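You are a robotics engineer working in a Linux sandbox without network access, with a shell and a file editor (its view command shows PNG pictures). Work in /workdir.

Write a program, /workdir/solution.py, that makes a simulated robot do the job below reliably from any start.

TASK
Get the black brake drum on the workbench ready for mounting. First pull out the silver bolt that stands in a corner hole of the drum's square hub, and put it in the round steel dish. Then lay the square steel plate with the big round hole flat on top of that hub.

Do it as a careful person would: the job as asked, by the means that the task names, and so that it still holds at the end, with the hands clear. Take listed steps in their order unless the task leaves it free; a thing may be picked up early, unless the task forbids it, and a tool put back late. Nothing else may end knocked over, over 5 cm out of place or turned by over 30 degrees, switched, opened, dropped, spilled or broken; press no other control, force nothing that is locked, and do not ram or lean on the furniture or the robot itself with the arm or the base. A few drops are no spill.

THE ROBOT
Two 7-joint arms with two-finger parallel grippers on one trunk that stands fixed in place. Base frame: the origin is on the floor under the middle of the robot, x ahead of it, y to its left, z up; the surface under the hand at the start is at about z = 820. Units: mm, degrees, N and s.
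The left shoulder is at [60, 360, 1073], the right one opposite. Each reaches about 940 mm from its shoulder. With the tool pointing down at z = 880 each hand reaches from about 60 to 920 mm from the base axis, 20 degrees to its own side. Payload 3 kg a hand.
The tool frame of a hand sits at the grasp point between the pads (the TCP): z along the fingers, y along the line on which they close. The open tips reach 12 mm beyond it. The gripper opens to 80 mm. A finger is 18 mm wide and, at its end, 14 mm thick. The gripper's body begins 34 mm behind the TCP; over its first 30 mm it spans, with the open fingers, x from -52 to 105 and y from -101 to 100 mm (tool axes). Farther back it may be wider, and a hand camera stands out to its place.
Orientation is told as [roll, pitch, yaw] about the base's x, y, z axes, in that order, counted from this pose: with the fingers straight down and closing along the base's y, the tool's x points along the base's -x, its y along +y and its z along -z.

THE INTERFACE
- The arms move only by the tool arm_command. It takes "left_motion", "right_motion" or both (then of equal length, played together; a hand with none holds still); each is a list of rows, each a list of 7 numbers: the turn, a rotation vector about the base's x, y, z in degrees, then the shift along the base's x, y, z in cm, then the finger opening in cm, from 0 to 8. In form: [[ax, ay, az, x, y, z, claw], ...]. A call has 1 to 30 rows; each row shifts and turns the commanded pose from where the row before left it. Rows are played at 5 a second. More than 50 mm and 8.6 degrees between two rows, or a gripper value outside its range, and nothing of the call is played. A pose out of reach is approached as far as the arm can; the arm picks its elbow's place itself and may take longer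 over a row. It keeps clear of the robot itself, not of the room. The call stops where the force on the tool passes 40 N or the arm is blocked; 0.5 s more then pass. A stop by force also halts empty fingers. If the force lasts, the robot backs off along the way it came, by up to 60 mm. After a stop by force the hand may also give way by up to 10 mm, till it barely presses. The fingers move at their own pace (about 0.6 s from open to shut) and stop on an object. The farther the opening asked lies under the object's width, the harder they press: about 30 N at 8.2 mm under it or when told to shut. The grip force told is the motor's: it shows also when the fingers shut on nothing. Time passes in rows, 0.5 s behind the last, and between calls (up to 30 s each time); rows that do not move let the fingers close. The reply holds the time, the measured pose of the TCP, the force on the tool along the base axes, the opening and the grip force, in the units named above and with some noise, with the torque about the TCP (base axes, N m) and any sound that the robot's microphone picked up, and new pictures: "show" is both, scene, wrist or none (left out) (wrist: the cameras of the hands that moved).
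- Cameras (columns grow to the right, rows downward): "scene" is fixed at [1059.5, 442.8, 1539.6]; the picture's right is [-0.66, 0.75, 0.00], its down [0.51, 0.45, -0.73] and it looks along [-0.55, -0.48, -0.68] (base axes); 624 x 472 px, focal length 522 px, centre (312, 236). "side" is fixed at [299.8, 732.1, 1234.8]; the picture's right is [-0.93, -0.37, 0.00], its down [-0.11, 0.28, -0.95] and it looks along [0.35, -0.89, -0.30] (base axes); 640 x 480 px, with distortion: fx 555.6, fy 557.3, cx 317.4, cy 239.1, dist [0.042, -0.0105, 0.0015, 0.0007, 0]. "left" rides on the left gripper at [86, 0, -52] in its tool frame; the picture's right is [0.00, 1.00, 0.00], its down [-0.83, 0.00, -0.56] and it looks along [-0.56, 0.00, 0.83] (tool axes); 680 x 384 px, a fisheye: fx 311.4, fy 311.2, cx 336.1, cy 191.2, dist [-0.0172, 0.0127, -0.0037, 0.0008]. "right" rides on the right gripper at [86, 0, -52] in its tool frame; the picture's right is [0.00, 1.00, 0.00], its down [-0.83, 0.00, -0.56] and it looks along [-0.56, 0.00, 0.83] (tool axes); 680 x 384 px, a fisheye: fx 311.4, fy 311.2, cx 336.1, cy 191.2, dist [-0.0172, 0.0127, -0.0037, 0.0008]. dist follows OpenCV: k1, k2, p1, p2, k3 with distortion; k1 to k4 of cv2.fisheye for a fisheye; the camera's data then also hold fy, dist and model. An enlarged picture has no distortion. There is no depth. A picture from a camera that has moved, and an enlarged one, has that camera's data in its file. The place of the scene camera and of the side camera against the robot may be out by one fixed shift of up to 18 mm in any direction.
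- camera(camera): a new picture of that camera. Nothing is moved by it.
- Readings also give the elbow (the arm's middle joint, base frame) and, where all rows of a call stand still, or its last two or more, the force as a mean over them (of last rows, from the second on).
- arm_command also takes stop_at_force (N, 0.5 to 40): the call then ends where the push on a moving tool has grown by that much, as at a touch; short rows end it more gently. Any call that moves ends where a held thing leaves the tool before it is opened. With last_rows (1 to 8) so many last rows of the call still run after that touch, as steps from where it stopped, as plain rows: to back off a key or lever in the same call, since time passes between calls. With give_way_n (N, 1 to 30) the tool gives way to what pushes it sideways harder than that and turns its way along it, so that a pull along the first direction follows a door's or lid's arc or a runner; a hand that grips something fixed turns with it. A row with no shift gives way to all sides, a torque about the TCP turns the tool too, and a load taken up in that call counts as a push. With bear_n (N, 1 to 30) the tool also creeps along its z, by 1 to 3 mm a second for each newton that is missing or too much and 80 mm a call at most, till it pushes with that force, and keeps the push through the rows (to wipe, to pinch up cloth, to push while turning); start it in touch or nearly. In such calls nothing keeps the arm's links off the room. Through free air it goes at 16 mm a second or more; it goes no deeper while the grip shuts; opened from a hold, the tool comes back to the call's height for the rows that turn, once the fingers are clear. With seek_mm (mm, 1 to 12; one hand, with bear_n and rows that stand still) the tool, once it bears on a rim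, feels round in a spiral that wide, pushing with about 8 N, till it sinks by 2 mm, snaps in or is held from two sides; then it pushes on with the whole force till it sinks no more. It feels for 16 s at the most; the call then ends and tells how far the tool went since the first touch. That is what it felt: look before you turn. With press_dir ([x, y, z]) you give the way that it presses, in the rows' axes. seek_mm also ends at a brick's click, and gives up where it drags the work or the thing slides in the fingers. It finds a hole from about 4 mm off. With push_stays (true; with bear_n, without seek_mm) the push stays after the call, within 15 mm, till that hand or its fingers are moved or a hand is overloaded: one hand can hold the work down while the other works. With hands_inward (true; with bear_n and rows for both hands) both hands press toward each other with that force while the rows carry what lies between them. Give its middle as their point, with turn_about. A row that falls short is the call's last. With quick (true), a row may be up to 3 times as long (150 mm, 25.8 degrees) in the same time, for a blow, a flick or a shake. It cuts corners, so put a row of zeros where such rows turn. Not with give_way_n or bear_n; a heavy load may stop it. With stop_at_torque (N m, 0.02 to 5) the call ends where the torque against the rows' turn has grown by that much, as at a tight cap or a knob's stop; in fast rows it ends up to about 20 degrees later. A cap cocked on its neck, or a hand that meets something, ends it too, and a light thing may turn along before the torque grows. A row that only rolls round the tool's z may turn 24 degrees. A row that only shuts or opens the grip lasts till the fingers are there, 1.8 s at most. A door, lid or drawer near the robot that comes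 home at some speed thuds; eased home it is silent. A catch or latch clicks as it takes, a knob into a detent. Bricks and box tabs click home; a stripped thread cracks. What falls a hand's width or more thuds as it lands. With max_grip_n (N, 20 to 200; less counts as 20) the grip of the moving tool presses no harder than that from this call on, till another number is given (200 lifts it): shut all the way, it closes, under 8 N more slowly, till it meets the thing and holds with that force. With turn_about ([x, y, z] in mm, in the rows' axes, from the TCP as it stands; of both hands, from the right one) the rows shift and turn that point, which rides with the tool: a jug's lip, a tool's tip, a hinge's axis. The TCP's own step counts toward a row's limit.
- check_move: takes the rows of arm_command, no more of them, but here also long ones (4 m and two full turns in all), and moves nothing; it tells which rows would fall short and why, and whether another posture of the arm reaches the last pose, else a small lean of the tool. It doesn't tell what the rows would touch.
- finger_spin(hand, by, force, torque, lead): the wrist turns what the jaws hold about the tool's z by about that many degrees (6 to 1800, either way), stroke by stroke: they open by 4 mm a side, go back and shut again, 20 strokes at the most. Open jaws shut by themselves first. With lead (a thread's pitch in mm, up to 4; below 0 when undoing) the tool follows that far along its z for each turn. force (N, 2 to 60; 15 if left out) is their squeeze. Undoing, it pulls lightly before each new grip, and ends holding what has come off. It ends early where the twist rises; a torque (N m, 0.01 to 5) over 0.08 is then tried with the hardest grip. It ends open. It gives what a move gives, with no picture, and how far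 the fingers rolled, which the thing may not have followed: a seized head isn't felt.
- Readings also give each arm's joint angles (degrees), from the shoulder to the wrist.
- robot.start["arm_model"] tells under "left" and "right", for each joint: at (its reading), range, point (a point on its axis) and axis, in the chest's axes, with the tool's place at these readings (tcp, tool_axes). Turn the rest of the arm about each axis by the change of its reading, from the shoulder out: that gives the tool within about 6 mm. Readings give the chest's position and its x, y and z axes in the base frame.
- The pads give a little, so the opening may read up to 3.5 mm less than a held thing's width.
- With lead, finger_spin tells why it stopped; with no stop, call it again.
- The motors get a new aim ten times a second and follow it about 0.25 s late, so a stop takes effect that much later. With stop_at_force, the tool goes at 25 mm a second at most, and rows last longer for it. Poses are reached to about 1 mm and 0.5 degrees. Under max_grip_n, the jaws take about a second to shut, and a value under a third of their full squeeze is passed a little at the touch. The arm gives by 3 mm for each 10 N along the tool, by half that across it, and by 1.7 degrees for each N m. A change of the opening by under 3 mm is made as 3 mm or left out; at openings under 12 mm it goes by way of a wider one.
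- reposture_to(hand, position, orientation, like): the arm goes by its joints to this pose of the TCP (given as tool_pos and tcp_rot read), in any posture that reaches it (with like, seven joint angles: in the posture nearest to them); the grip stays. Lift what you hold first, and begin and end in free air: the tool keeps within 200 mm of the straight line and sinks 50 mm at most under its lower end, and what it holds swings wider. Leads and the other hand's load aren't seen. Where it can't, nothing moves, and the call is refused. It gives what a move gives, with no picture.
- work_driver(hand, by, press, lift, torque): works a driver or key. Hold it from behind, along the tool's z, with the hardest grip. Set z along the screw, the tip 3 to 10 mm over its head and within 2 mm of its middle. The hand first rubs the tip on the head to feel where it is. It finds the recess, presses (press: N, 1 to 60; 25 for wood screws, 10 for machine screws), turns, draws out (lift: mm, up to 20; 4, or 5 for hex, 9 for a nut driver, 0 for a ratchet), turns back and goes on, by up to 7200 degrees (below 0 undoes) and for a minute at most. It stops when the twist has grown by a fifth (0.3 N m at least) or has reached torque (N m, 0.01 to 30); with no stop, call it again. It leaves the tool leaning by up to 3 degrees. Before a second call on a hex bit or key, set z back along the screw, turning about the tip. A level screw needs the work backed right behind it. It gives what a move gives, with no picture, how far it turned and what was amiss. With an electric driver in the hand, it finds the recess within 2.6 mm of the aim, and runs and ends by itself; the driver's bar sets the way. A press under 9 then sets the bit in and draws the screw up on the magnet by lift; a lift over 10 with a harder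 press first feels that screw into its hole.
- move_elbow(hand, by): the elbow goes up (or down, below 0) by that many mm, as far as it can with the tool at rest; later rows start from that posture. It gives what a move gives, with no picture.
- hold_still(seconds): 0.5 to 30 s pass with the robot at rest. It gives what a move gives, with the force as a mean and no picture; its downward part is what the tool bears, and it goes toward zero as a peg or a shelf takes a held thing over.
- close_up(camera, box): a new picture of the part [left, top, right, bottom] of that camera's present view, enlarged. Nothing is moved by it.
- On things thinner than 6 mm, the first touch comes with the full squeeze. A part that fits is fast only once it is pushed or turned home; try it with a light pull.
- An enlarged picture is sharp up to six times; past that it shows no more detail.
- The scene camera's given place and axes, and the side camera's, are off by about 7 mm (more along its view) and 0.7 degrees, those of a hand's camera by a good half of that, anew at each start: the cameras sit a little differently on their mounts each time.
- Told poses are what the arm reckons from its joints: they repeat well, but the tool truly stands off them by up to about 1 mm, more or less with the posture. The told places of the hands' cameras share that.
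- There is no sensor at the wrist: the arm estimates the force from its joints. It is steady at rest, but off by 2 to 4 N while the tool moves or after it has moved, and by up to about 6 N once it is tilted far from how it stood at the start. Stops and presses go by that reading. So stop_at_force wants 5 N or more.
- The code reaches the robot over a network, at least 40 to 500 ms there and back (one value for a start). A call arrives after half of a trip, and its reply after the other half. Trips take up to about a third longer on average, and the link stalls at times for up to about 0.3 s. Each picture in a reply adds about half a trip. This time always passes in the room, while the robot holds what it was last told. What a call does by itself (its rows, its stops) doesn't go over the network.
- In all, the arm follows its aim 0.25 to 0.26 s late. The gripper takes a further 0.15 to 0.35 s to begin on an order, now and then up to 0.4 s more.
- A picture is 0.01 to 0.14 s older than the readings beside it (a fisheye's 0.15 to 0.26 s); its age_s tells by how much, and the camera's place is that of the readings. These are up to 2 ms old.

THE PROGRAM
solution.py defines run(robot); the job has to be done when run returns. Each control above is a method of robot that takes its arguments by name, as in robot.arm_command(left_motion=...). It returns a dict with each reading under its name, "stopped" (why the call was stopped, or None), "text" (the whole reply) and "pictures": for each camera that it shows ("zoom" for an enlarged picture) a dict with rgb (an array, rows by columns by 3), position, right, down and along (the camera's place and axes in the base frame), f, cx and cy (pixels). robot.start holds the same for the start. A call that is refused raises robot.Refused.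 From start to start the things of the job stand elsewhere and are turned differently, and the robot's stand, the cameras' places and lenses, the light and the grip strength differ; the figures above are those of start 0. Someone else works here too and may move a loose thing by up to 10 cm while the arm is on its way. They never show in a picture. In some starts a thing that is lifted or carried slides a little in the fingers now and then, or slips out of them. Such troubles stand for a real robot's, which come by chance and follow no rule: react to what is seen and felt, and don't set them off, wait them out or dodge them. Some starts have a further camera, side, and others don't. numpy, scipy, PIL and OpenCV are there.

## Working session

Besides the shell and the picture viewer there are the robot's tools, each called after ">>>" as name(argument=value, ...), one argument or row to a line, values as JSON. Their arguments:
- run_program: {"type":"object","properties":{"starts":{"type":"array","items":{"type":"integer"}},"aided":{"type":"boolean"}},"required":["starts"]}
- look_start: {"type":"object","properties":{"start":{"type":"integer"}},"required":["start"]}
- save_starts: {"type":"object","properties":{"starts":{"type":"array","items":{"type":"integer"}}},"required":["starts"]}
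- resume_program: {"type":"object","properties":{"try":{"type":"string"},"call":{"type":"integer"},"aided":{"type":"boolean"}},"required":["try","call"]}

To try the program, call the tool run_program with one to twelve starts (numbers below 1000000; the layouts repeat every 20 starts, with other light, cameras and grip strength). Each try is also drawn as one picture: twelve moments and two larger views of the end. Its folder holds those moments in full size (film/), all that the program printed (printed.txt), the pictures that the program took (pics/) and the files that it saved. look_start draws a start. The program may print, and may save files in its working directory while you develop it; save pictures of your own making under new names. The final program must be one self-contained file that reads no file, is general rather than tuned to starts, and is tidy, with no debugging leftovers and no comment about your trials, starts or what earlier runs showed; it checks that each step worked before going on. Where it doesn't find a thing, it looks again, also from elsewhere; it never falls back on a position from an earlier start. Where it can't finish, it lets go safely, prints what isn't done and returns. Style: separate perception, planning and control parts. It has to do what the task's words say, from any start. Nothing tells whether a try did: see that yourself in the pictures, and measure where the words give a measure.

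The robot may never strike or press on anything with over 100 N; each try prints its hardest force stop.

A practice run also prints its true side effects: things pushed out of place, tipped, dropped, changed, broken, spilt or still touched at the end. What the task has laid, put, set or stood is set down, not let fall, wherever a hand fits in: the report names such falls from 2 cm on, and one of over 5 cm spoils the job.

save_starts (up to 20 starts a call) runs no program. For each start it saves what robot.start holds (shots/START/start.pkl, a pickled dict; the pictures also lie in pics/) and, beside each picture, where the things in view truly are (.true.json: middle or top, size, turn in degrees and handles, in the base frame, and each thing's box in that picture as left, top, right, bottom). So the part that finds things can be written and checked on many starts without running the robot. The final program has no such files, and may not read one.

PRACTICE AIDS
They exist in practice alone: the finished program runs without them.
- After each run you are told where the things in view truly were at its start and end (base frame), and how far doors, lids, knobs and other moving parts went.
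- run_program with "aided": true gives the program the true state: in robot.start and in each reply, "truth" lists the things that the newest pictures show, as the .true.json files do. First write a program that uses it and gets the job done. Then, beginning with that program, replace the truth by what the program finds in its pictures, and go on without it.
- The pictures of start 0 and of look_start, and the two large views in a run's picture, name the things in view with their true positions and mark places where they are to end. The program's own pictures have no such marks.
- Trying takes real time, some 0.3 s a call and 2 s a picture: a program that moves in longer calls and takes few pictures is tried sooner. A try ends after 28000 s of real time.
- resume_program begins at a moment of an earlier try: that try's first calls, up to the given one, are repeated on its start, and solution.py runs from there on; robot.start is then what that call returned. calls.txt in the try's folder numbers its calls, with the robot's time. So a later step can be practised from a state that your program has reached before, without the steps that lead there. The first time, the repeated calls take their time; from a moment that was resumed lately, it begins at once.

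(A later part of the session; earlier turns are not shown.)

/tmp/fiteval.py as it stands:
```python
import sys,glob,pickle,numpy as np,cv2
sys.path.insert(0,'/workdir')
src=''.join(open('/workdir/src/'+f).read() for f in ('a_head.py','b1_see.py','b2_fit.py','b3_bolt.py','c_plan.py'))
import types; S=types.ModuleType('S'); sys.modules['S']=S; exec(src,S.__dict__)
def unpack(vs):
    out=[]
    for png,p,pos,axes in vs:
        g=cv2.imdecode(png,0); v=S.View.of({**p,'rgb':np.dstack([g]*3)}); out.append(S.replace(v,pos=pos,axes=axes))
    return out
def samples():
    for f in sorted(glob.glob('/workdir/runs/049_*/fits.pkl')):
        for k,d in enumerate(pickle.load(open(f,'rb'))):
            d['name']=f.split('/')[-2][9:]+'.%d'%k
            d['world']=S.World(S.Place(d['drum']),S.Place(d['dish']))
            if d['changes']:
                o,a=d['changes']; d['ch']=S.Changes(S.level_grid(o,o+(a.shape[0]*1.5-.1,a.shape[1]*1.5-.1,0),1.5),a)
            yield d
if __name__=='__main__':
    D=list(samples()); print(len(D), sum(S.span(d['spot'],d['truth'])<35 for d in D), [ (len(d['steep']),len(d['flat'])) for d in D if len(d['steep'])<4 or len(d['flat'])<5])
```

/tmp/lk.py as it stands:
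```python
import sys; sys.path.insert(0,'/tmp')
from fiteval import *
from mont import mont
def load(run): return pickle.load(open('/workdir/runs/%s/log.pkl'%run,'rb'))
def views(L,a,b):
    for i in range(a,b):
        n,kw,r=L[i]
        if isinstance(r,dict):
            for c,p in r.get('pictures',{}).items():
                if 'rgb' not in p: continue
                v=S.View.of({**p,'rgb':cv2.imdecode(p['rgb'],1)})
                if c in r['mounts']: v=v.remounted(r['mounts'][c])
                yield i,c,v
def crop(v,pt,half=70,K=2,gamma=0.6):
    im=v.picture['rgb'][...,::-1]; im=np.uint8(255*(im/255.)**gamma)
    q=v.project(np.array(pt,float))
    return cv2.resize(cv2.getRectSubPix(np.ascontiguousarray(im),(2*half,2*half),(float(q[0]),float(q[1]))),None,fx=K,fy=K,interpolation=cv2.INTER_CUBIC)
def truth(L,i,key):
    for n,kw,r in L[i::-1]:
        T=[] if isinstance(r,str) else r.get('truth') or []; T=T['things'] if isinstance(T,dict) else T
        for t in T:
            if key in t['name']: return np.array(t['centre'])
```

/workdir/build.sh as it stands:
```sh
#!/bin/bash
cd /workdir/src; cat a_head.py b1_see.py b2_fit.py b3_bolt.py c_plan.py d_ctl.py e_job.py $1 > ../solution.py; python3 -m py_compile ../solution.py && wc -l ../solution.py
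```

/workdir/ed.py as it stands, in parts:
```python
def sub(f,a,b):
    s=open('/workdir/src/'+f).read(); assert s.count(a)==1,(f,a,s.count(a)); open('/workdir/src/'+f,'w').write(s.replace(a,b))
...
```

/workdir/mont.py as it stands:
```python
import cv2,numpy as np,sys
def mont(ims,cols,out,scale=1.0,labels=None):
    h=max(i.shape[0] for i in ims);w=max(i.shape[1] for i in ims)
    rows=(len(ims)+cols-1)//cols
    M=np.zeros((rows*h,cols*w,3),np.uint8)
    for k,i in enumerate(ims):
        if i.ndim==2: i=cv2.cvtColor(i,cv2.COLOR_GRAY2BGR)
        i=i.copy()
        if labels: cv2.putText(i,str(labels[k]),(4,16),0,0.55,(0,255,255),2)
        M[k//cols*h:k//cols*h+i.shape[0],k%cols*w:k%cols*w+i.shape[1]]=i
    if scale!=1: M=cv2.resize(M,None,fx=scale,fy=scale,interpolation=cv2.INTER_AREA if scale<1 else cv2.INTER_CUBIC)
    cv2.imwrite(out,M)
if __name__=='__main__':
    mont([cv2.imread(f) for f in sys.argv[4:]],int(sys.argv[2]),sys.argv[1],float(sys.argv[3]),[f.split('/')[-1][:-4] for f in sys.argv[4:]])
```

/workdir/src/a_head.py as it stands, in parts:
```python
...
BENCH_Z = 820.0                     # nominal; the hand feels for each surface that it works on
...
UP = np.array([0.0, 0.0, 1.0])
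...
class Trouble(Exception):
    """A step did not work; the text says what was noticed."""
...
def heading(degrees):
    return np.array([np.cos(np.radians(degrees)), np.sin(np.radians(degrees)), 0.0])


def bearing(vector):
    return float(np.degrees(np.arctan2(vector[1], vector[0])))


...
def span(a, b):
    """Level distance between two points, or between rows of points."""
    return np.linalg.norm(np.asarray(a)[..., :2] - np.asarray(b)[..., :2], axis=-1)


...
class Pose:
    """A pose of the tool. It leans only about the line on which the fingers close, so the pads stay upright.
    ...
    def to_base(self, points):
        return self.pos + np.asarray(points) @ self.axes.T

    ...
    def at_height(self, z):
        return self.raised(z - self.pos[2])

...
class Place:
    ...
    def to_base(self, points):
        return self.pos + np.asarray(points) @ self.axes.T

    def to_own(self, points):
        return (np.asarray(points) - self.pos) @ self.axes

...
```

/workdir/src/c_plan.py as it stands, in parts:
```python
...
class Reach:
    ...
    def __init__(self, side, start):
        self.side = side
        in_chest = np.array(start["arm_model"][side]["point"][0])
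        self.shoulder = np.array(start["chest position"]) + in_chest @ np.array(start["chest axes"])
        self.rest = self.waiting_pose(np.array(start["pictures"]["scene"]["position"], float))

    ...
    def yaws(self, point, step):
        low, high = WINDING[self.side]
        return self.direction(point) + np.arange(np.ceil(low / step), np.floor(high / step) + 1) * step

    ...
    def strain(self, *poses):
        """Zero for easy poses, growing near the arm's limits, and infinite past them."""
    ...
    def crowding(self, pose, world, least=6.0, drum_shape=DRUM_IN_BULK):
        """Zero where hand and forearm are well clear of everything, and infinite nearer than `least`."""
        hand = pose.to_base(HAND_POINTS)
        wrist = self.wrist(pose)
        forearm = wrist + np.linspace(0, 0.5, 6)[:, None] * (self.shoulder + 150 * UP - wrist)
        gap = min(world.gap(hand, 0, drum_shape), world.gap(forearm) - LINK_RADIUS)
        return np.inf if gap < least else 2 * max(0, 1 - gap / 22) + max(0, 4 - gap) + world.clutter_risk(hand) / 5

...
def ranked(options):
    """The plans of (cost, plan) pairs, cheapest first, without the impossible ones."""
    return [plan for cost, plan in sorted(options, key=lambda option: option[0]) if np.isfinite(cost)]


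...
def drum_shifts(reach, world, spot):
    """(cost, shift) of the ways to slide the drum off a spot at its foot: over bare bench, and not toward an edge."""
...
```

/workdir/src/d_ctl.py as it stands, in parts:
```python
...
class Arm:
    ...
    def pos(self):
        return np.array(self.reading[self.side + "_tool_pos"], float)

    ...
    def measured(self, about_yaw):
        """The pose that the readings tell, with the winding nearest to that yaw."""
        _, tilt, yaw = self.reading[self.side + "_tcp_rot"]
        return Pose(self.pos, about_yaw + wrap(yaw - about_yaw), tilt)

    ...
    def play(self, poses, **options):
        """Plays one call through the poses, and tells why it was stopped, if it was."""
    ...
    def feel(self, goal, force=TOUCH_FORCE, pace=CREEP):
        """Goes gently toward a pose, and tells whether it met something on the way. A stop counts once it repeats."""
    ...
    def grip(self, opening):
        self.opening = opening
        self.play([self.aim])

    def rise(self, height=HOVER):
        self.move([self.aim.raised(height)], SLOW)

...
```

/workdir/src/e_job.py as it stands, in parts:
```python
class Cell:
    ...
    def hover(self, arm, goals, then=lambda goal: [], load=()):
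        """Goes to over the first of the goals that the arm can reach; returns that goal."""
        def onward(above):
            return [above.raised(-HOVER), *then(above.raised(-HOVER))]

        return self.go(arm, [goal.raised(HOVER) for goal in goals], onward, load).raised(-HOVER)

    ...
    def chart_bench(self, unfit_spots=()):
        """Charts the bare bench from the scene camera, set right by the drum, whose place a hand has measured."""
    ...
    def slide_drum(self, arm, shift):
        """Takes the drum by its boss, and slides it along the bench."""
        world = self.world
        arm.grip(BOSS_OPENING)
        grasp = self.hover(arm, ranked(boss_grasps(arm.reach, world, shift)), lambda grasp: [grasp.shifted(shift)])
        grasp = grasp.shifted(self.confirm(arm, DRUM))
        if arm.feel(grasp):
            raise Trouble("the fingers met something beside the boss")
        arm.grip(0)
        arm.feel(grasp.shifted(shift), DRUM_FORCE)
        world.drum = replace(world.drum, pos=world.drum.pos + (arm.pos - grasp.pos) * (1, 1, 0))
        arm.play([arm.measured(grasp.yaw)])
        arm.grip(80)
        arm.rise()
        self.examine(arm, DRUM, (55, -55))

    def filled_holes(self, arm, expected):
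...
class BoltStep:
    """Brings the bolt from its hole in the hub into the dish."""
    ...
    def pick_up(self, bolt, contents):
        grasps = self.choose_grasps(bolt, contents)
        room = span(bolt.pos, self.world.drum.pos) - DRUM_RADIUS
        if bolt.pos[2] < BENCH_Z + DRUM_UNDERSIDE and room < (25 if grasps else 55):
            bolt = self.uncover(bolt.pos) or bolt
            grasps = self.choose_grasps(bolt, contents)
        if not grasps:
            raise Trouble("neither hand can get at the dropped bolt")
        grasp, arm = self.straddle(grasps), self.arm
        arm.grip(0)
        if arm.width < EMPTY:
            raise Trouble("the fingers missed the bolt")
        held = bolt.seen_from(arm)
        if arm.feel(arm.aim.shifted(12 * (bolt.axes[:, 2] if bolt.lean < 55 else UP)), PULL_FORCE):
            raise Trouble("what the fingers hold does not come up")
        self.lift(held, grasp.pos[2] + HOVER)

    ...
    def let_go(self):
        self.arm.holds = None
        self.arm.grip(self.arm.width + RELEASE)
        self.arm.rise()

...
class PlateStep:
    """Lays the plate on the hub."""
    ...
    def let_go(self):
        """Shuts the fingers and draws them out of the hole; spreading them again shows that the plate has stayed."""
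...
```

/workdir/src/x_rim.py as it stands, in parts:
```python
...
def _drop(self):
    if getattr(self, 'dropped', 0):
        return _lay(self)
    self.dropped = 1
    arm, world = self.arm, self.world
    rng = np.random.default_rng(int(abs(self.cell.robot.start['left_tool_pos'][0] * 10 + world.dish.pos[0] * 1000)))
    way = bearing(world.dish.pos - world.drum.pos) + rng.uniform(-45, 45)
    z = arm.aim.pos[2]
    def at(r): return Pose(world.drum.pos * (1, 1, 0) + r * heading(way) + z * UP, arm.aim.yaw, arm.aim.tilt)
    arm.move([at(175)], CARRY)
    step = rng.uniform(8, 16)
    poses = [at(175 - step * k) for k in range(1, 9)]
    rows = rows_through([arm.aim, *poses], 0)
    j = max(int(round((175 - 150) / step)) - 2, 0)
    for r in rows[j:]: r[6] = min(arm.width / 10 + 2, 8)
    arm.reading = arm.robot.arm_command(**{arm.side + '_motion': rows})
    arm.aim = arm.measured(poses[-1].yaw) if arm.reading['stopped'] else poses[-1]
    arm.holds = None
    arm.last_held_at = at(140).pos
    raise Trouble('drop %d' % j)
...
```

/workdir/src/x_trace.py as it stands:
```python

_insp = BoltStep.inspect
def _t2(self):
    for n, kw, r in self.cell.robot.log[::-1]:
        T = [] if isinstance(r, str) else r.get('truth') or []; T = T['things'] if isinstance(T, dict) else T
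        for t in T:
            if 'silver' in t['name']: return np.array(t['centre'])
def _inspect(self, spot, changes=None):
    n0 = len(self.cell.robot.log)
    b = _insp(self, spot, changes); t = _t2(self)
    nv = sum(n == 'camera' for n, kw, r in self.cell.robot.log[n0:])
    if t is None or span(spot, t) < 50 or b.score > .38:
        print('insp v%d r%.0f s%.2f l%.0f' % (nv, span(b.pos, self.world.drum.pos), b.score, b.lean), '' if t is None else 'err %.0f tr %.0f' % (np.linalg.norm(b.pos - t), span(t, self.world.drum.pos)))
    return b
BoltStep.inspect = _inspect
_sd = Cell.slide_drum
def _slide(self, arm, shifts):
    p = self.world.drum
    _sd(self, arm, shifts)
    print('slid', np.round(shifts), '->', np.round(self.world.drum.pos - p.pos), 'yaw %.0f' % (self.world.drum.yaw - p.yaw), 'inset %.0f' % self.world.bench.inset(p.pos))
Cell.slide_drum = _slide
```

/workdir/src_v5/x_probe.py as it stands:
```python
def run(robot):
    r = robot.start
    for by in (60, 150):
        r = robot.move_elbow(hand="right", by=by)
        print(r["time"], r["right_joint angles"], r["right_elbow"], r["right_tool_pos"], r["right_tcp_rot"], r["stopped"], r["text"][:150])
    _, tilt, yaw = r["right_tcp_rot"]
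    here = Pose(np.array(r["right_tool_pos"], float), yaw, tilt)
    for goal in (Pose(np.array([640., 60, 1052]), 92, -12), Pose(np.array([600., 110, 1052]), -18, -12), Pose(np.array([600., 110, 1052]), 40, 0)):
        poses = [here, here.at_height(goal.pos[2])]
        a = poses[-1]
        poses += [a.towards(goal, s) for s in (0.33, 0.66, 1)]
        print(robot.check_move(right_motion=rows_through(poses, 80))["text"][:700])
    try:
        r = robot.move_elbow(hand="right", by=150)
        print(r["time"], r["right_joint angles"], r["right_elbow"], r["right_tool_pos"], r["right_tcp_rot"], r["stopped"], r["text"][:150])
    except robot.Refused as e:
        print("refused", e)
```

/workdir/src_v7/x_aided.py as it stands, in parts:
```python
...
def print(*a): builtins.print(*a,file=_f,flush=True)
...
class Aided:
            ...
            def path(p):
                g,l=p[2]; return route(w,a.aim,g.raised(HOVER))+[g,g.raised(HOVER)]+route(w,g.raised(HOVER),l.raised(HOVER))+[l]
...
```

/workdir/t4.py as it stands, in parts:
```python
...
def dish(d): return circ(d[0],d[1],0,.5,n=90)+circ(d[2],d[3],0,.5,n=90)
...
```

```bash
cd /workdir && python3 - <<'EOF'
import sys; sys.path.insert(0,'/tmp')
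from lk import *
L=load('057_start0')
for i in (213,214,215,216): print(i, L[i][2]['text'][:420].replace('\n',' | ')); print()
L=load('057_start1')
for i in (136,137): print(i, L[i][1] if i==137 and 0 else '', L[i][2]['text'][:420].replace('\n',' | ')); print()
print(np.sum(L[134][1]['right_motion'],0),np.sum(L[137][1]['right_motion'],0))
for i in range(110,132):
    n,kw,r=L[i]
    if n=='arm_command': print(i,np.sum(kw['right_motion'],0).round(1)[:6],r['right_tool_pos'],r['text'][:100].replace('\n',' | '))
EOF
```

```text
213 time: 390.0 | left_tool_pos: [761.1, 63.6, 956.1] | left_tcp_rot: [0.2, -14.6, 27.4] | left_wrist_force: [-6.7, 8.2, 1.5] | left_mean force: [-5.28, 7.03, 2.45] | left_ft_torque: [-0.43, -0.29, -0.1] | left_width: 44.8 | left_grip_force: 30.3 | left_joint angles: [162.5, -70.7, -102.1, 74.1, -82.6, 82.3, 82.5] | left_elbow: [373.9, 374.9, 1160.9] | right_tool_pos: [341.1, -489.8, 1223.3] | right_tcp_rot: [-0.2, -0.2, -25.2] | right_wrist_fo

214 time: 396.3 | left_tool_pos: [769.4, 58.1, 956.2] | left_tcp_rot: [-0.1, -14.5, 28.9] | left_wrist_force: [-20.2, 8.8, 0.3] | left_ft_torque: [0.31, 0.09, 0.25] | left_width: 44.8 | left_grip_force: 30.3 | left_joint angles: [163.9, -81.5, -89.6, 70.2, -96.6, 91.4, 82.6] | left_elbow: [383.0, 368.1, 1120.0] | right_tool_pos: [340.8, -489.8, 1223.3] | right_tcp_rot: [-0.2, -0.2, -25.2] | right_wrist_force: [0.2, -1.6, 0.8] | right_ft_torque:

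215 time: 397.3 | left_tool_pos: [769.7, 58.2, 956.3] | left_tcp_rot: [-0.4, -14.9, 29.2] | left_wrist_force: [-21.6, 8.1, 1.1] | left_ft_torque: [0.36, 0.14, 0.2] | left_width: 44.8 | left_grip_force: 29.7 | left_joint angles: [163.6, -81.5, -89.6, 70.6, -96.8, 91.1, 83.1] | left_elbow: [382.9, 368.9, 1120.1] | right_tool_pos: [340.7, -490.0, 1223.3] | right_tcp_rot: [-0.2, -0.2, -25.2] | right_wrist_force: [0.2, -1.5, 0.8] | right_ft_torque: 

216 time: 398.2 | left_tool_pos: [753.4, 99.2, 956.2] | left_tcp_rot: [-1.3, -15.0, 30.8] | left_wrist_force: [3.6, -6.5, 3.7] | left_ft_torque: [0.43, 0.15, -0.04] | left_width: 44.8 | left_grip_force: 30.2 | left_joint angles: [153.8, -82.1, -87.6, 82.4, -97.5, 91.2, 86.6] | left_elbow: [377.2, 424.1, 1120.0] | right_tool_pos: [341.4, -490.8, 1222.7] | right_tcp_rot: [-0.2, -0.2, -25.2] | right_wrist_force: [0.8, -1.7, 0.5] | right_ft_torque:

136  every row is in reach

137  time: 229.2 | left_tool_pos: [341.0, 491.3, 1223.1] | left_tcp_rot: [0.0, 0.1, 25.0] | left_wrist_force: [-1.1, 2.0, -0.2] | left_ft_torque: [-0.17, -0.06, -0.19] | left_width: 80.1 | left_grip_force: 0.1 | left_joint angles: [-1.1, -46.9, -15.5, 135.5, -11.2, 90.4, 13.0] | left_elbow: [-117.0, 378.0, 1347.0] | right_tool_pos: [765.1, -323.1, 1121.5] | right_tcp_rot: [0.1, -0.2, 61.4] | right_wrist_force: [0.7, -1.2, 1.3] | right_ft_torque:

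[  0.           0.         -23.833736    42.11772629  23.98261651
 -10.1        136.        ] [  0.           0.         110.           0.70390703  -6.51530195
   0.         168.        ]
110 [0.  0.  0.  0.  0.  5.5] [784.8, -287.5, 1010.7] time: 184.3 | left_tool_pos: [341.0, 491.3, 1223.1] | left_tcp_rot: [0.0, 0.1, 25.0] | left_wrist_force: [
112 [-2.000e-01 -1.000e-01 -1.006e+02  0.000e+00  0.000e+00  4.200e+00] [784.6, -287.1, 1052.4] time: 188.8 | left_tool_pos: [341.0, 491.3, 1223.1] | left_tcp_rot: [0.0, 0.1, 25.0] | left_wrist_force: [
115 [   0.    0. -110.   -0.    0.    0.] [784.2, -287.3, 1052.3] time: 194.2 | left_tool_pos: [341.1, 491.3, 1223.1] | left_tcp_rot: [0.0, 0.1, 25.0] | left_wrist_force: [
118 [  0.    0.  -19.1 -16.5  -6.   -6. ] [619.5, -347.1, 991.6] time: 197.2 | left_tool_pos: [341.0, 491.1, 1223.1] | left_tcp_rot: [0.0, 0.1, 24.9] | left_wrist_force: [
121 [ 0.   0.  76.5  0.   0.  -4.5] [618.8, -347.7, 946.8] time: 201.4 | left_tool_pos: [341.1, 491.4, 1223.0] | left_tcp_rot: [0.0, 0.1, 25.0] | left_wrist_force: [
124 [ 0.   0.  76.5  0.   0.   4.5] [619.5, -347.7, 992.0] time: 205.5 | left_tool_pos: [341.0, 491.3, 1223.1] | left_tcp_rot: [0.0, 0.1, 25.0] | left_wrist_force: [
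127 [ 0.   0.  76.5  0.   0.   0. ] [619.9, -346.9, 992.1] time: 209.7 | left_tool_pos: [341.0, 491.3, 1223.1] | left_tcp_rot: [0.0, 0.1, 25.0] | left_wrist_force: [
130 [  0.    0.  -93.3 -14.1  -7.5  11.6] [478.4, -422.1, 1107.5] time: 215.5 | left_tool_pos: [341.1, 491.2, 1223.1] | left_tcp_rot: [0.0, 0.1, 25.0] | left_wrist_force: [
131 [  0.    0.  -93.3 -14.1  -7.5  11.6] [337.1, -497.3, 1223.2] time: 219.7 | left_tool_pos: [341.0, 491.3, 1223.1] | left_tcp_rot: [0.0, 0.1, 25.0] | left_wrist_force: [
```

```bash
cd /workdir && python3 - <<'EOF'
import sys; sys.path.insert(0,'/tmp')
from lk import *
L=load('057_start0')
for i in (214,215,216): print(i, L[i][2]['text'][-330:].replace('\n',' | '), [k for k in L[i][2] if not k.startswith(('left','right'))]); print()
for run,a,b,side in (('057_start1',99,112,'right'),('057_start5',114,126,'right'),('057_start8',114,126,'right')):
  L=load(run); cum=None
  for i in range(a,b):
    n,kw,r=L[i]
    if n=='arm_command' and side+'_motion' in kw:
        p=np.array(r[side+'_tool_pos'])
        cum=p.copy() if cum is None else cum+10*np.sum(kw[side+'_motion'],0)[3:6]
        print(i,len(kw[side+'_motion']),np.sum(kw[side+'_motion'],0).round(1)[:6],p,(p-cum).round(1),r[side+'_wrist_force'],r[side+'_width'],r['text'].split('chest axes')[-1][55:].replace('\n',' | '))
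EOF
```

```text
214 , -0.03] | right_width: 79.8 | right_grip_force: 0.0 | right_joint angles: [23.3, -54.5, -28.8, 134.5, -23.5, 95.8, 28.3] | right_elbow: [-122.0, -481.9, 1314.9] | left joints allow a turn about the tool's z of: [290.0, -30.0] | chest position: [-0.5, 0.2, 1072.9] | chest axes: [[1.0, 0.0, 0.0006], [0.0, 1.0, -0.0002], [-0.0006, 0.0002, 1.0]] ['stopped', 'text', 'time', 'chest position', 'chest axes', 'truth', 'pictures', 'mounts']

215 , -0.03] | right_width: 79.8 | right_grip_force: 0.2 | right_joint angles: [23.3, -54.6, -28.8, 134.5, -23.5, 95.8, 28.3] | right_elbow: [-122.0, -481.9, 1314.9] | left joints allow a turn about the tool's z of: [290.0, -30.0] | chest position: [-0.5, 0.2, 1072.9] | chest axes: [[1.0, 0.0, 0.0006], [0.0, 1.0, -0.0002], [-0.0006, 0.0002, 1.0]] ['stopped', 'text', 'time', 'chest position', 'chest axes', 'truth', 'pictures', 'mounts']

216 ] | right_width: 79.8 | right_grip_force: 0.0 | right_joint angles: [23.3, -54.6, -28.8, 134.5, -23.5, 95.8, 28.3] | right_elbow: [-122.0, -481.9, 1314.9] | left joints allow a turn about the tool's z of: [290.0, -30.0] | chest position: [0.3, -0.6, 1072.9] | chest axes: [[1.0, -0.0001, -0.0002], [0.0001, 1.0, 0.0005], [0.0002, -0.0005, 1.0]] ['stopped', 'text', 'time', 'chest position', 'chest axes', 'truth', 'pictures', 'mounts']

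100 18 [  0.    0.   93.3  21.3   7.5 -10.6] [ 554.8 -415.4 1115.5] [0. 0. 0.] [1.0, -3.9, 1.9] 62.1 , 0.0, 1.0]]
101 18 [  0.    0.   93.3  21.3   7.5 -10.6] [ 767.6 -340.7 1009.7] [-0.3 -0.3 -0. ] [1.5, -1.8, 0.4] 62.1 1.0]]
103 28 [ 0.   0.   0.   0.   0.  -5.5] [ 767.5 -340.   954.4] [-0.7  0.4 -0.4] [1.1, -3.1, 4.4] 62.1 1.0]]
104 1 [0. 0. 0. 0. 0. 0.] [ 767.4 -341.1  954.9] [-0.8 -0.7  0.1] [0.0, -4.1, 5.2] 44.7 1.0]]
105 28 [0.  0.  0.  1.9 5.2 0. ] [ 782.3 -307.6  954.7] [ -4.7 -19.1  -0. ] [9.4, 4.2, 0.6] 44.7 .0001, 1.0]] | stopped in row 24 (right hand): the force on the tool changed by as much as was asked; the commanded pose now lies on the row's line, as far along as the tool got
106 21 [0.1 0.2 0.9 1.1 3.9 0.2] [ 788.5 -281.3  954.6] [ -9.9 -31.8  -1.9] [15.6, 8.3, 0.5] 44.7 0004, 0.0003, 1.0]] | stopped in row 21 (right hand): the force on the tool changed by as much as was asked; the commanded pose now lies on the row's line, as far along as the tool got
107 7 [ 0.   0.  -0.4  0.5  1.3  0.2] [ 788.6 -281.2  954.6] [-15.  -44.4  -3.8] [-2.1, -13.8, -1.4] 44.7 001, -0.0003, 1.0]]
108 1 [ 0.1  0.3  0.3 -0.5 -1.3 -0.2] [ 788.5 -281.3  954.6] [-10.  -31.9  -1.9] [20.0, 7.2, -2.6] 44.7 0006, 0.0003, 1.0]]
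109 1 [0. 0. 0. 0. 0. 0.] [ 787.6 -281.6  954.4] [-10.9 -32.2  -2.1] [2.1, -1.4, 0.7] 79.8 
110 7 [0.  0.  0.  0.  0.  5.5] [ 784.8 -287.5 1010.7] [-13.7 -38.1  -0.8] [0.8, -1.5, -1.8] 79.8 
115 21 [  0.    0.   74.3  41.8  37.5 -21.2] [ 758.1 -115.4 1010.8] [0. 0. 0.] [-0.7, -0.3, 0.2] 62.1 
117 28 [ 0.   0.   0.   0.   0.  -5.5] [ 758.  -115.3  955.3] [-0.3 -0.3 -0.5] [0.1, -0.3, 0.9] 62.1 
118 1 [0. 0. 0. 0. 0. 0.] [ 758.7 -116.4  955.3] [ 0.4 -1.4 -0.5] [5.9, -0.1, -0.8] 44.6 .0001, 1.0]]
119 19 [ 0.   0.   0.   2.7 -2.4  0. ] [ 762.3 -117.2  955.2] [-23.2  22.2  -0.6] [4.6, 0.0, 0.6] 44.4 1.0]] | stopped in row 9 (right hand): the force on the tool changed by as much as was asked; the commanded pose now lies on the row's line, as far along as the tool got
120 17 [ 0.3 -0.3 -0.4  2.4 -2.2  0.1] [ 767.5 -120.4  955.4] [-42.2  41.3  -1.7] [10.5, 0.2, -0.6] 44.4 1.0]] | stopped in row 9 (right hand): the force on the tool changed by as much as was asked; the commanded pose now lies on the row's line, as far along as the tool got
121 14 [ 0.2 -0.2 -0.3  1.9 -1.9  0.1] [ 778.8 -130.7  955.3] [-49.9  50.2  -2.9] [-12.4, 12.2, -1.3] 44.4 .0003, 1.0]]
122 1 [ 0.1 -0.1  0.3 -0.8  0.9 -0.1] [ 778.7 -130.7  955.3] [-42.3  41.3  -1.7] [10.8, 2.1, -0.3] 44.4 .0001, 1.0]]
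123 1 [0. 0. 0. 0. 0. 0.] [ 778.7 -130.7  955.4] [-42.3  41.3  -1.6] [-1.1, -1.1, -0.3] 80.0 
124 7 [0.  0.  0.  0.  0.  5.5] [ 775.3 -131.5 1010.4] [-45.7  40.5  -1.6] [-0.4, 2.1, 0.4] 80.0 
114 1 [0. 0. 0. 0. 0. 0.] [ 341.  -490.5 1221.6] [0. 0. 0.] [0.6, 0.7, -0.4] 61.9 tops so far: 1, the hardest at 40 N
116 23 [ -1.6 -14.6  37.6  45.6  43.9 -21. ] [ 796.9  -52.4 1012.7] [-0.3 -0.8  0.7] [-0.5, 0.9, -0.4] 61.9 , 0.0, 1.0]] | stops so far: 1, the hardest at 40 N
118 28 [ 0.   0.   0.  -0.  -0.  -5.5] [797.1 -51.1 956.4] [ 0.   0.5 -0.6] [0.7, -0.3, 0.1] 61.9 tops so far: 1, the hardest at 40 N
119 1 [0. 0. 0. 0. 0. 0.] [797.5 -52.3 956.3] [ 0.4 -0.7 -0.7] [3.2, 0.7, 0.2] 44.8 1.0]] | stops so far: 1, the hardest at 40 N
120 28 [ 0.   0.   0.  -0.7  5.5  0. ] [792.6 -10.1 956.5] [  2.7 -13.8  -0.5] [0.8, -23.1, -0.7] 44.8 1.0]] | stops so far: 1, the hardest at 40 N
121 3 [ 0.   0.   0.  -0.1  0.6  0. ] [791.6  -1.6 956.7] [  2.4 -11.2  -0.3] [2.6, -17.2, 1.0] 44.8 1.0]] | stops so far: 1, the hardest at 40 N
122 1 [-0.   0.1 -0.1  0.3 -1.1 -0.2] [791.6  -1.6 956.6] [-0.1 -0.4  1.3] [5.4, 0.8, 1.6] 44.8 1.0]] | stops so far: 1, the hardest at 40 N
123 1 [0. 0. 0. 0. 0. 0.] [791.5  -1.7 956.7] [-0.2 -0.5  1.4] [1.5, 0.8, 0.4] 79.8 tops so far: 1, the hardest at 40 N
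124 7 [0.  0.  0.  0.  0.  5.5] [ 7.9020e+02 -6.0000e-01  1.0093e+03] [-1.5  0.6 -1. ] [-0.7, -0.1, 0.5] 79.8 1.0]] | stops so far: 1, the hardest at 40 N
```

```bash
cd /workdir && cat > /tmp/e3.py <<'EOF'
import sys; sys.path.insert(0,'/workdir')
from ed import *
sub('e_job.py','''        arm.play([arm.measured(grasp.yaw)])
        arm.grip(80)
        arm.rise()
''','''        arm.grip(80)
        arm.aim = arm.measured(grasp.yaw)
        arm.rise()
''')
sub('e_job.py','room < (25 if grasps else 55)','room < (22 if grasps else 55)')
EOF
python3 /tmp/e3.py
cat > src/x_over.py <<'EOF'

_lay, _pull = BoltStep.lay_in_dish, BoltStep.pull
ATTEMPTS = 5
def _pull2(self, head):
    if not hasattr(self, 'spot'):
        world, cell = self.world, self.cell
        rng = np.random.default_rng(int(abs(cell.robot.start['left_tool_pos'][0] * 10 + world.dish.pos[0] * 1000)))
        way = bearing(world.dish.pos - world.drum.pos) + rng.uniform(-40, 40)
        self.home, own = world.drum.pos, world.drum.to_own(head)
        self.spot = self.home + rng.uniform(100, 122) * heading(way)
        cell.chart_bench()
        shifts = ranked(drum_shifts(self.arm.reach, world, self.spot))
        print('shifts', len(shifts))
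        if not shifts: raise SystemExit
        cell.slide_drum(self.arm, shifts[0] * 1.12)
        head = world.drum.to_base(own)
    _pull(self, head)
def _drop(self):
    if getattr(self, 'dropped', 0):
        return _lay(self)
    self.dropped = 1
    arm, world, cell = self.arm, self.world, self.cell
    poses = [Pose(self.spot + 35 * UP, yaw, tilt) for yaw in arm.reach.yaws(self.spot, 10) for tilt in (0, 10, 20)]
    poses = ranked((arm.reach.strain(p) + arm.reach.crowding(p, world, 3) - p.tilt / 100, p) for p in poses)
    cell.hover(arm, poses)
    arm.feel(arm.aim.at_height(BENCH_Z + 15))
    self.let_go()
    for _ in range(3):
        miss = self.home - world.drum.pos
        if np.linalg.norm(miss) > 3:
            cell.slide_drum(arm, miss * (1 + 7 / np.linalg.norm(miss)))
    arm.last_held_at = self.spot + 150 * UP
    raise Trouble('placed, drum off by %.0f' % span(self.home, world.drum.pos))
BoltStep.lay_in_dish, BoltStep.pull = _drop, _pull2
PlateStep.attempt = lambda self: None
_cud = change_under_drum
def change_under_drum(pairs, drum):
    s = _cud(pairs, drum)
    print('hidden', None if s is None else (np.round(s), 'r %.0f' % span(s, drum.pos)))
    return s
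_rs = BoltStep.repeat_survey
def _rs2(self):
    pairs = _rs(self)
    self.nsv = getattr(self, 'nsv', 0) + 1
    pk = lambda v: (v.picture, v.tone.astype(np.float16), v.pos, v.axes)
    import pickle
    pickle.dump(dict(pairs=[(pk(a), pk(b)) for a, b in pairs], drum=(self.world.drum.pos, self.world.drum.axes), dish=self.world.dish.pos, truth=_t2(self)), open('pairs%d.pkl' % self.nsv, 'wb'))
    return pairs
BoltStep.repeat_survey = _rs2
EOF
sed -i "s/, 'inset %.0f' % self.world.bench.inset(p.pos))/)/" src/x_trace.py
./build.sh "x_trace.py x_over.py x_dev.py"
```

```text
2170 ../solution.py
```

>>> run_program(
  starts=[0,1,2,3,4,5,7,8,9,13,14,15],
  aided=true,
)

```text
start 0: the program ran to its end; ended at 217 s after 119 calls; force stops 0; side effects: drum right was pushed out of place; picture: runs/058_start0/film.png
truly, at the start (base frame, mm): silver flange bolt middle [743.0, 17.0, 939.0], turned -135.0 degrees; steel parts dish middle [587.0, -180.0, 841.0], turned -91.0 degrees; steel setting plate middle [706.0, 215.0, 825.0], turned -34.0 degrees; right brake drum middle [792.0, 14.0, 888.0], turned -135.0 degrees; nut middle [560.0, -197.0, 838.0], turned -56.0 degrees; washer middle [610.0, -212.0, 835.0], turned -96.0 degrees; nut middle [599.0, -181.0, 838.0], turned -26.0 degrees; nut middle [570.0, -153.0, 838.0], turned -86.0 degrees; washer middle [618.0, -155.0, 835.0], turned -96.0 degrees; crumpled paper ball middle [742.0, -391.0, 846.0], turned -135.0 degrees
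truly, at the end (base frame, mm): silver flange bolt middle [562.0, -217.0, 842.0], turned -107.0 degrees; steel parts dish middle [587.0, -180.0, 841.0], turned -91.0 degrees; steel setting plate middle [706.0, 215.0, 825.0], turned -34.0 degrees; right brake drum middle [745.0, 86.0, 888.0], turned -136.0 degrees
[33 47s] shifts 5
[43 80s] Trouble: the left arm fell short by 10 mm.
[90 163s] Trouble: the left arm has no way to where it is needed.
[117 209s] insp v4 r354 s0.68 l80 err 1 tr 355

start 1: the program ran to its end; ended at 767 s after 484 calls; force stops 0; side effects: none; picture: runs/058_start1/film.png
truly, at the start (base frame, mm): silver flange bolt middle [750.0, -296.0, 939.0], turned 159.0 degrees; steel parts dish middle [438.0, -69.0, 841.0], turned 86.0 degrees; steel setting plate middle [697.0, 173.0, 825.0], turned -58.0 degrees; right brake drum middle [767.0, -342.0, 888.0], turned 159.0 degrees; nut middle [466.0, -53.0, 838.0], turned 121.0 degrees; washer middle [417.0, -36.0, 835.0], turned 81.0 degrees; nut middle [427.0, -67.0, 838.0], turned 151.0 degrees; nut middle [454.0, -97.0, 838.0], turned 91.0 degrees; washer middle [406.0, -93.0, 835.0], turned 81.0 degrees
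truly, at the end (base frame, mm): silver flange bolt middle [667.0, -323.0, 828.0], turned -111.0 degrees; steel parts dish middle [438.0, -69.0, 841.0], turned 86.0 degrees; steel setting plate middle [697.0, 173.0, 825.0], turned -58.0 degrees; right brake drum middle [770.0, -336.0, 888.0], turned 159.0 degrees
[32 40s] shifts 1
[43 76s] Trouble: the right arm fell short by 8 mm.
[107 196s] Trouble: the right arm fell short by 12 mm.
[229 375s] hidden (array([ 825., -208.,  828.]), 'r 139')
[233 386s] Trouble: the dropped bolt is nowhere to be seen.
[354 566s] hidden (array([ 827., -208.,  828.]), 'r 140')
[358 577s] Trouble: the dropped bolt is nowhere to be seen.
[479 755s] hidden (array([ 825., -208.,  828.]), 'r 139')
[483 765s] Trouble: the dropped bolt is nowhere to be seen.
[484 767s] Not done: the bolt is not in the dish.
[484 767s] Not done: the plate does not lie flat on the hub.

start 2: the program ran to its end; ended at 52 s after 32 calls; force stops 0; side effects: none; picture: runs/058_start2/film.png
truly, at the start (base frame, mm): silver flange bolt middle [708.0, -89.0, 939.0], turned -135.0 degrees; steel parts dish middle [504.0, -182.0, 841.0], turned -162.0 degrees; steel setting plate middle [663.0, 197.0, 825.0], turned 66.0 degrees; right brake drum middle [757.0, -92.0, 888.0], turned -135.0 degrees; nut middle [507.0, -193.0, 838.0], turned -97.0 degrees; washer middle [481.0, -214.0, 835.0], turned -167.0 degrees; nut middle [479.0, -162.0, 838.0], turned -127.0 degrees; washer middle [538.0, -203.0, 835.0], turned -167.0 degrees; nut middle [524.0, -157.0, 838.0], turned -157.0 degrees
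truly, at the end (base frame, mm): silver flange bolt middle [708.0, -89.0, 939.0], turned -135.0 degrees; steel parts dish middle [504.0, -182.0, 841.0], turned -162.0 degrees; steel setting plate middle [663.0, 197.0, 825.0], turned 66.0 degrees; right brake drum middle [757.0, -92.0, 888.0], turned -135.0 degrees
[32 51s] shifts 0

start 3: the program ran to its end; ended at 54 s after 32 calls; force stops 0; side effects: none; picture: runs/058_start3/film.png
truly, at the start (base frame, mm): silver flange bolt middle [725.0, 99.0, 939.0], turned 41.0 degrees; steel parts dish middle [610.0, -292.0, 841.0], turned 102.0 degrees; steel setting plate middle [892.0, 365.0, 825.0], turned -91.0 degrees; right brake drum middle [676.0, 105.0, 888.0], turned 41.0 degrees; nut middle [633.0, -269.0, 838.0], turned 137.0 degrees; nut middle [598.0, -293.0, 838.0], turned 167.0 degrees; washer middle [581.0, -265.0, 835.0], turned 97.0 degrees; nut middle [633.0, -314.0, 838.0], turned 107.0 degrees; washer middle [586.0, -323.0, 835.0], turned 97.0 degrees; crumpled paper ball middle [742.0, -461.0, 846.0], turned -135.0 degrees
truly, at the end (base frame, mm): silver flange bolt middle [725.0, 99.0, 939.0], turned 41.0 degrees; steel parts dish middle [610.0, -292.0, 841.0], turned 102.0 degrees; steel setting plate middle [892.0, 365.0, 825.0], turned -91.0 degrees; right brake drum middle [676.0, 105.0, 888.0], turned 41.0 degrees
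[32 52s] shifts 0

start 4: the program ran to its end; ended at 233 s after 117 calls; force stops 0; side effects: none; picture: runs/058_start4/film.png
truly, at the start (base frame, mm): silver flange bolt middle [710.0, -152.0, 939.0], turned -50.0 degrees; steel parts dish middle [394.0, -18.0, 841.0], turned 133.0 degrees; steel setting plate middle [897.0, 306.0, 825.0], turned -118.0 degrees; right brake drum middle [718.0, -104.0, 888.0], turned -50.0 degrees; crumpled paper ball middle [706.0, -426.0, 846.0], turned -135.0 degrees; nut middle [425.0, -25.0, 838.0], turned 138.0 degrees; washer middle [389.0, -57.0, 835.0], turned 128.0 degrees; nut middle [384.0, -25.0, 838.0], turned -162.0 degrees; nut middle [401.0, 14.0, 838.0], turned 168.0 degrees; washer middle [355.0, -10.0, 835.0], turned 128.0 degrees
truly, at the end (base frame, mm): silver flange bolt middle [380.0, 25.0, 842.0], turned 115.0 degrees; steel parts dish middle [394.0, -18.0, 841.0], turned 133.0 degrees; steel setting plate middle [897.0, 306.0, 825.0], turned -118.0 degrees; right brake drum middle [718.0, -104.0, 888.0], turned -50.0 degrees
[32 48s] shifts 15
[39 69s] Trouble: the fingers met something beside the boss.
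[86 160s] Trouble: the right arm has no way to where it is needed.
[114 219s] insp v4 r362 s0.66 l70 err 2 tr 362

start 5: the program ran to its end; ended at 864 s after 489 calls; force stops 1, the hardest at 40 N; side effects: none; picture: runs/058_start5/film.png
truly, at the start (base frame, mm): silver flange bolt middle [711.0, -111.0, 939.0], turned -138.0 degrees; steel parts dish middle [532.0, 21.0, 841.0], turned 123.0 degrees; steel setting plate middle [842.0, 377.0, 825.0], turned 160.0 degrees; right brake drum middle [759.0, -116.0, 888.0], turned -137.0 degrees; washer middle [520.0, -17.0, 835.0], turned 118.0 degrees; nut middle [544.0, 51.0, 838.0], turned 158.0 degrees; washer middle [495.0, 35.0, 835.0], turned 118.0 degrees; nut middle [521.0, 16.0, 838.0], turned -172.0 degrees; nut middle [561.0, 9.0, 838.0], turned 128.0 degrees
truly, at the end (base frame, mm): silver flange bolt middle [559.0, 32.0, 842.0], turned -68.0 degrees; steel parts dish middle [532.0, 21.0, 841.0], turned 123.0 degrees; steel setting plate middle [842.0, 377.0, 825.0], turned 160.0 degrees; right brake drum middle [763.0, -130.0, 888.0], turned -138.0 degrees
[32 45s] shifts 10
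[42 78s] Trouble: the right arm fell short by 10 mm.
[105 202s] Trouble: the right arm fell short by 14 mm.
[208 355s] insp v7 r121 s0.41 l100 err 228 tr 107
[247 419s] hidden (array([732.,   0., 828.]), 'r 127')
[261 457s] Trouble: the right arm fell short by 12 mm.
[328 566s] insp v3 r125 s0.43 l60 err 207 tr 154
[367 622s] hidden (array([759., -38., 828.]), 'r 127')
[381 660s] Trouble: the right arm fell short by 11 mm.
[437 749s] insp v4 r196 s0.70 l80 err 2 tr 195
[474 821s] insp v4 r341 s0.64 l80 err 1 tr 341
[485 856s] Trouble: the right arm fell short by 8 mm.
[487 859s] Not done: the drum is not back in its place.
[487 859s] Not done: the plate does not lie flat on the hub.

start 7: the program ran to its end; ended at 904 s after 545 calls; force stops 0; side effects: drum right was pushed out of place; picture: runs/058_start7/film.png
truly, at the start (base frame, mm): silver flange bolt middle [773.0, -121.0, 939.0], turned 134.0 degrees; steel parts dish middle [406.0, -182.0, 841.0], turned 83.0 degrees; steel setting plate middle [632.0, 107.0, 825.0], turned 38.0 degrees; right brake drum middle [770.0, -170.0, 888.0], turned 135.0 degrees; nut middle [420.0, -211.0, 838.0], turned 88.0 degrees; nut middle [435.0, -168.0, 838.0], turned 118.0 degrees; nut middle [394.0, -180.0, 838.0], turned 148.0 degrees; washer middle [373.0, -204.0, 835.0], turned 78.0 degrees; washer middle [387.0, -148.0, 835.0], turned 78.0 degrees; crumpled paper ball middle [671.0, -532.0, 846.0], turned -135.0 degrees
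truly, at the end (base frame, mm): silver flange bolt middle [664.0, -167.0, 828.0], turned -160.0 degrees; steel parts dish middle [406.0, -182.0, 841.0], turned 83.0 degrees; steel setting plate middle [632.0, 107.0, 825.0], turned 38.0 degrees; right brake drum middle [855.0, -207.0, 888.0], turned 134.0 degrees
[32 43s] shifts 7
[43 78s] Trouble: the right arm fell short by 13 mm.
[107 199s] Trouble: the right arm fell short by 11 mm.
[166 278s] insp v9 r99 s0.32 l80 err 103 tr 104
[222 373s] hidden (array([ 640., -173.,  828.]), 'r 128')
[244 423s] slid [ 55 -32   0.] -> [ 49 -28   0.] yaw -1
[262 449s] Trouble: the right arm fell short by 8 mm.
[359 591s] insp v9 r99 s0.27 l80 err 113 tr 156
[405 661s] hidden (array([ 778., -328.,  828.]), 'r 133')
[417 695s] Trouble: the right arm fell short by 10 mm.
[528 861s] hidden (array([ 679., -173.,  828.]), 'r 137')
[541 896s] Trouble: the right arm fell short by 10 mm.
[543 899s] Not done: the bolt is not in the dish.
[543 899s] Not done: the plate does not lie flat on the hub.

start 8: the program ran to its end; ended at 181 s after 114 calls; force stops 0; side effects: none; picture: runs/058_start8/film.png
truly, at the start (base frame, mm): silver flange bolt middle [794.0, -101.0, 939.0], turned -46.0 degrees; steel parts dish middle [482.0, -92.0, 841.0], turned 175.0 degrees; steel setting plate middle [928.0, 474.0, 825.0], turned -143.0 degrees; right brake drum middle [798.0, -52.0, 888.0], turned -45.0 degrees; washer middle [505.0, -124.0, 835.0], turned 170.0 degrees; nut middle [510.0, -76.0, 838.0], turned -180.0 degrees; nut middle [480.0, -104.0, 838.0], turned -120.0 degrees; washer middle [448.0, -112.0, 835.0], turned 170.0 degrees; nut middle [467.0, -64.0, 838.0], turned -150.0 degrees; crumpled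 paper ball middle [706.0, -426.0, 846.0], turned -135.0 degrees
truly, at the end (base frame, mm): silver flange bolt middle [481.0, -39.0, 842.0], turned -80.0 degrees; steel parts dish middle [482.0, -92.0, 841.0], turned 175.0 degrees; steel setting plate middle [928.0, 474.0, 825.0], turned -143.0 degrees; right brake drum middle [798.0, -52.0, 888.0], turned -45.0 degrees
[32 41s] shifts 2
[39 58s] Trouble: the fingers met something beside the boss.
[85 133s] Trouble: the right arm has no way to where it is needed.
[111 170s] insp v4 r317 s0.62 l80 err 2 tr 317

start 9: the program ran to its end; ended at 809 s after 498 calls; force stops 0; side effects: none; picture: runs/058_start9/film.png
truly, at the start (base frame, mm): silver flange bolt middle [662.0, -101.0, 939.0], turned -152.0 degrees; steel parts dish middle [357.0, -103.0, 841.0], turned -92.0 degrees; steel setting plate middle [336.0, 136.0, 825.0], turned 94.0 degrees; right brake drum middle [708.0, -118.0, 888.0], turned -152.0 degrees; sponge middle [560.0, 180.0, 836.0]; yellow flange bolt middle [612.0, 315.0, 840.0], turned 21.0 degrees; yellow flange bolt middle [600.0, 350.0, 840.0], turned -16.0 degrees; crumpled paper ball middle [801.0, -352.0, 846.0], turned -90.0 degrees; yellow flange bolt middle [612.0, 385.0, 840.0], turned -53.0 degrees; washer middle [388.0, -79.0, 835.0], turned -97.0 degrees; yellow flange bolt middle [600.0, 420.0, 840.0], turned -90.0 degrees; nut middle [340.0, -76.0, 838.0], turned -87.0 degrees; nut middle [369.0, -104.0, 838.0], turned -27.0 degrees; washer middle [379.0, -136.0, 835.0], turned -97.0 degrees
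truly, at the end (base frame, mm): silver flange bolt middle [633.0, -191.0, 828.0], turned 97.0 degrees; steel parts dish middle [357.0, -103.0, 841.0], turned -92.0 degrees; steel setting plate middle [336.0, 136.0, 825.0], turned 94.0 degrees; right brake drum middle [705.0, -113.0, 888.0], turned -148.0 degrees
[32 44s] shifts 5
[44 82s] Trouble: the right arm fell short by 10 mm.
[109 208s] Trouble: the right arm fell short by 10 mm.
[177 316s] insp v4 r82 s0.36 l170 err 117 tr 106
[216 378s] hidden (array([591., -43., 828.]), 'r 134')
[220 388s] Trouble: the dropped bolt is nowhere to be seen.
[301 511s] insp v4 r80 s0.36 l170 err 117 tr 106
[357 594s] hidden (array([613.,  -9., 828.]), 'r 138')
[360 602s] Trouble: the dropped bolt is nowhere to be seen.
[454 739s] insp v8 r120 s0.32 l170 err 21 tr 106
[494 799s] hidden (array([616., -10., 828.]), 'r 135')
[497 807s] Trouble: the dropped bolt is nowhere to be seen.
[498 809s] Not done: the bolt is not in the dish.
[498 809s] Not done: the plate does not lie flat on the hub.

start 13: the program ran to its end; ended at 725 s after 390 calls; force stops 0; side effects: none; picture: runs/058_start13/film.png
truly, at the start (base frame, mm): silver flange bolt middle [555.0, 7.0, 939.0], turned -123.0 degrees; steel parts dish middle [567.0, -311.0, 841.0], turned 35.0 degrees; steel setting plate middle [758.0, 256.0, 825.0], turned 90.0 degrees; right brake drum middle [604.0, 14.0, 888.0], turned -123.0 degrees; washer middle [580.0, -274.0, 835.0], turned 30.0 degrees; nut middle [561.0, -301.0, 838.0], turned 100.0 degrees; nut middle [597.0, -323.0, 838.0], turned 70.0 degrees; washer middle [529.0, -301.0, 835.0], turned 30.0 degrees; nut middle [555.0, -341.0, 838.0], turned 40.0 degrees; crumpled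 paper ball middle [706.0, -497.0, 846.0], turned -135.0 degrees
truly, at the end (base frame, mm): silver flange bolt middle [568.0, -81.0, 828.0], turned -36.0 degrees; steel parts dish middle [567.0, -311.0, 841.0], turned 35.0 degrees; steel setting plate middle [758.0, 256.0, 825.0], turned 90.0 degrees; right brake drum middle [604.0, 13.0, 888.0], turned -127.0 degrees
[32 47s] shifts 8
[52 97s] slid [74 62  0.] -> [69 55  0.] yaw -4
[70 136s] Trouble: the bolt has slipped out.
[128 222s] insp v9 r47 s0.45 l0 err 2 tr 47
[171 312s] slid [-74 -59   0.] -> [-69 -56   0.] yaw 0
[171 312s] Trouble: placed, drum off by 1.
[212 374s] insp v4 r77 s0.36 l170 err 113 tr 101
[240 418s] insp v9 r98 s0.51 l80 err 153 tr 101
[250 463s] Trouble: the fingers missed the bolt.
[309 554s] insp v9 r97 s0.53 l80 err 153 tr 100
[317 587s] Trouble: the fingers missed the bolt.
[375 672s] insp v9 r97 s0.53 l80 err 153 tr 100
[384 712s] Trouble: the fingers missed the bolt.
[387 717s] Not done: the bolt is not in the dish.
[387 717s] Not done: the plate does not lie flat on the hub.

start 14: the program ran to its end; ended at 726 s after 447 calls; force stops 0; side effects: drum right was pushed out of place; picture: runs/058_start14/film.png
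truly, at the start (base frame, mm): silver flange bolt middle [654.0, -207.0, 939.0], turned -43.0 degrees; steel parts dish middle [414.0, 1.0, 841.0], turned 123.0 degrees; steel setting plate middle [868.0, 416.0, 825.0], turned 122.0 degrees; right brake drum middle [655.0, -158.0, 888.0], turned -43.0 degrees; sponge middle [877.0, 85.0, 836.0]; nut middle [426.0, 30.0, 838.0], turned 158.0 degrees; nut middle [443.0, -12.0, 838.0], turned 128.0 degrees
truly, at the end (base frame, mm): silver flange bolt middle [571.0, -86.0, 828.0], turned -124.0 degrees; steel parts dish middle [414.0, 1.0, 841.0], turned 123.0 degrees; steel setting plate middle [868.0, 416.0, 825.0], turned 122.0 degrees; right brake drum middle [704.0, -179.0, 888.0], turned -48.0 degrees
[32 40s] shifts 15
[42 71s] Trouble: the right arm fell short by 10 mm.
[108 192s] Trouble: the right arm fell short by 8 mm.
[225 356s] hidden (array([564., -76., 828.]), 'r 122')
[239 396s] Trouble: the right arm fell short by 10 mm.
[350 552s] insp v9 r96 s0.48 l80 err 227 tr 162
[360 587s] Trouble: the fingers missed the bolt.
[432 685s] insp v9 r96 s0.52 l80 err 227 tr 162
[442 718s] Trouble: the fingers missed the bolt.
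[445 722s] Not done: the bolt is not in the dish.
[445 722s] Not done: the plate does not lie flat on the hub.

start 15: the program ran to its end; ended at 799 s after 465 calls; force stops 0; side effects: drum right was pushed out of place; picture: runs/058_start15/film.png
truly, at the start (base frame, mm): silver flange bolt middle [741.0, -143.0, 939.0], turned -131.0 degrees; steel parts dish middle [401.0, -35.0, 841.0], turned 2.0 degrees; steel setting plate middle [918.0, 337.0, 825.0], turned -152.0 degrees; right brake drum middle [791.0, -143.0, 888.0], turned -131.0 degrees; nut middle [420.0, -61.0, 838.0], turned 37.0 degrees; nut middle [375.0, -53.0, 838.0], turned 7.0 degrees; nut middle [402.0, -23.0, 838.0], turned 67.0 degrees; washer middle [432.0, -10.0, 835.0], turned -3.0 degrees; washer middle [374.0, -5.0, 835.0], turned -3.0 degrees; crumpled paper ball middle [671.0, -461.0, 846.0], turned -135.0 degrees
truly, at the end (base frame, mm): silver flange bolt middle [692.0, -179.0, 828.0], turned -150.0 degrees; steel parts dish middle [401.0, -35.0, 841.0], turned 2.0 degrees; steel setting plate middle [918.0, 337.0, 825.0], turned -152.0 degrees; right brake drum middle [863.0, -258.0, 888.0], turned -133.0 degrees
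[32 45s] shifts 7
[43 81s] Trouble: the right arm fell short by 14 mm.
[88 158s] Trouble: the right arm was stopped (stopped in row 4 (right hand): the held thing left the tool).
[146 238s] insp v9 r42 s0.45 l70 err 3 tr 41
[175 319s] Trouble: the right arm fell short by 8 mm.
[299 504s] hidden (array([ 667., -127.,  828.]), 'r 124')
[312 542s] Trouble: the right arm fell short by 10 mm.
[448 753s] insp v7 r114 s0.40 l90 err 188 tr 139
[448 753s] hidden (array([ 707., -172.,  828.]), 'r 126')
[461 791s] Trouble: the right arm fell short by 10 mm.
[463 794s] Not done: the bolt is not in the dish.
[463 794s] Not done: the plate does not lie flat on the hub.
```

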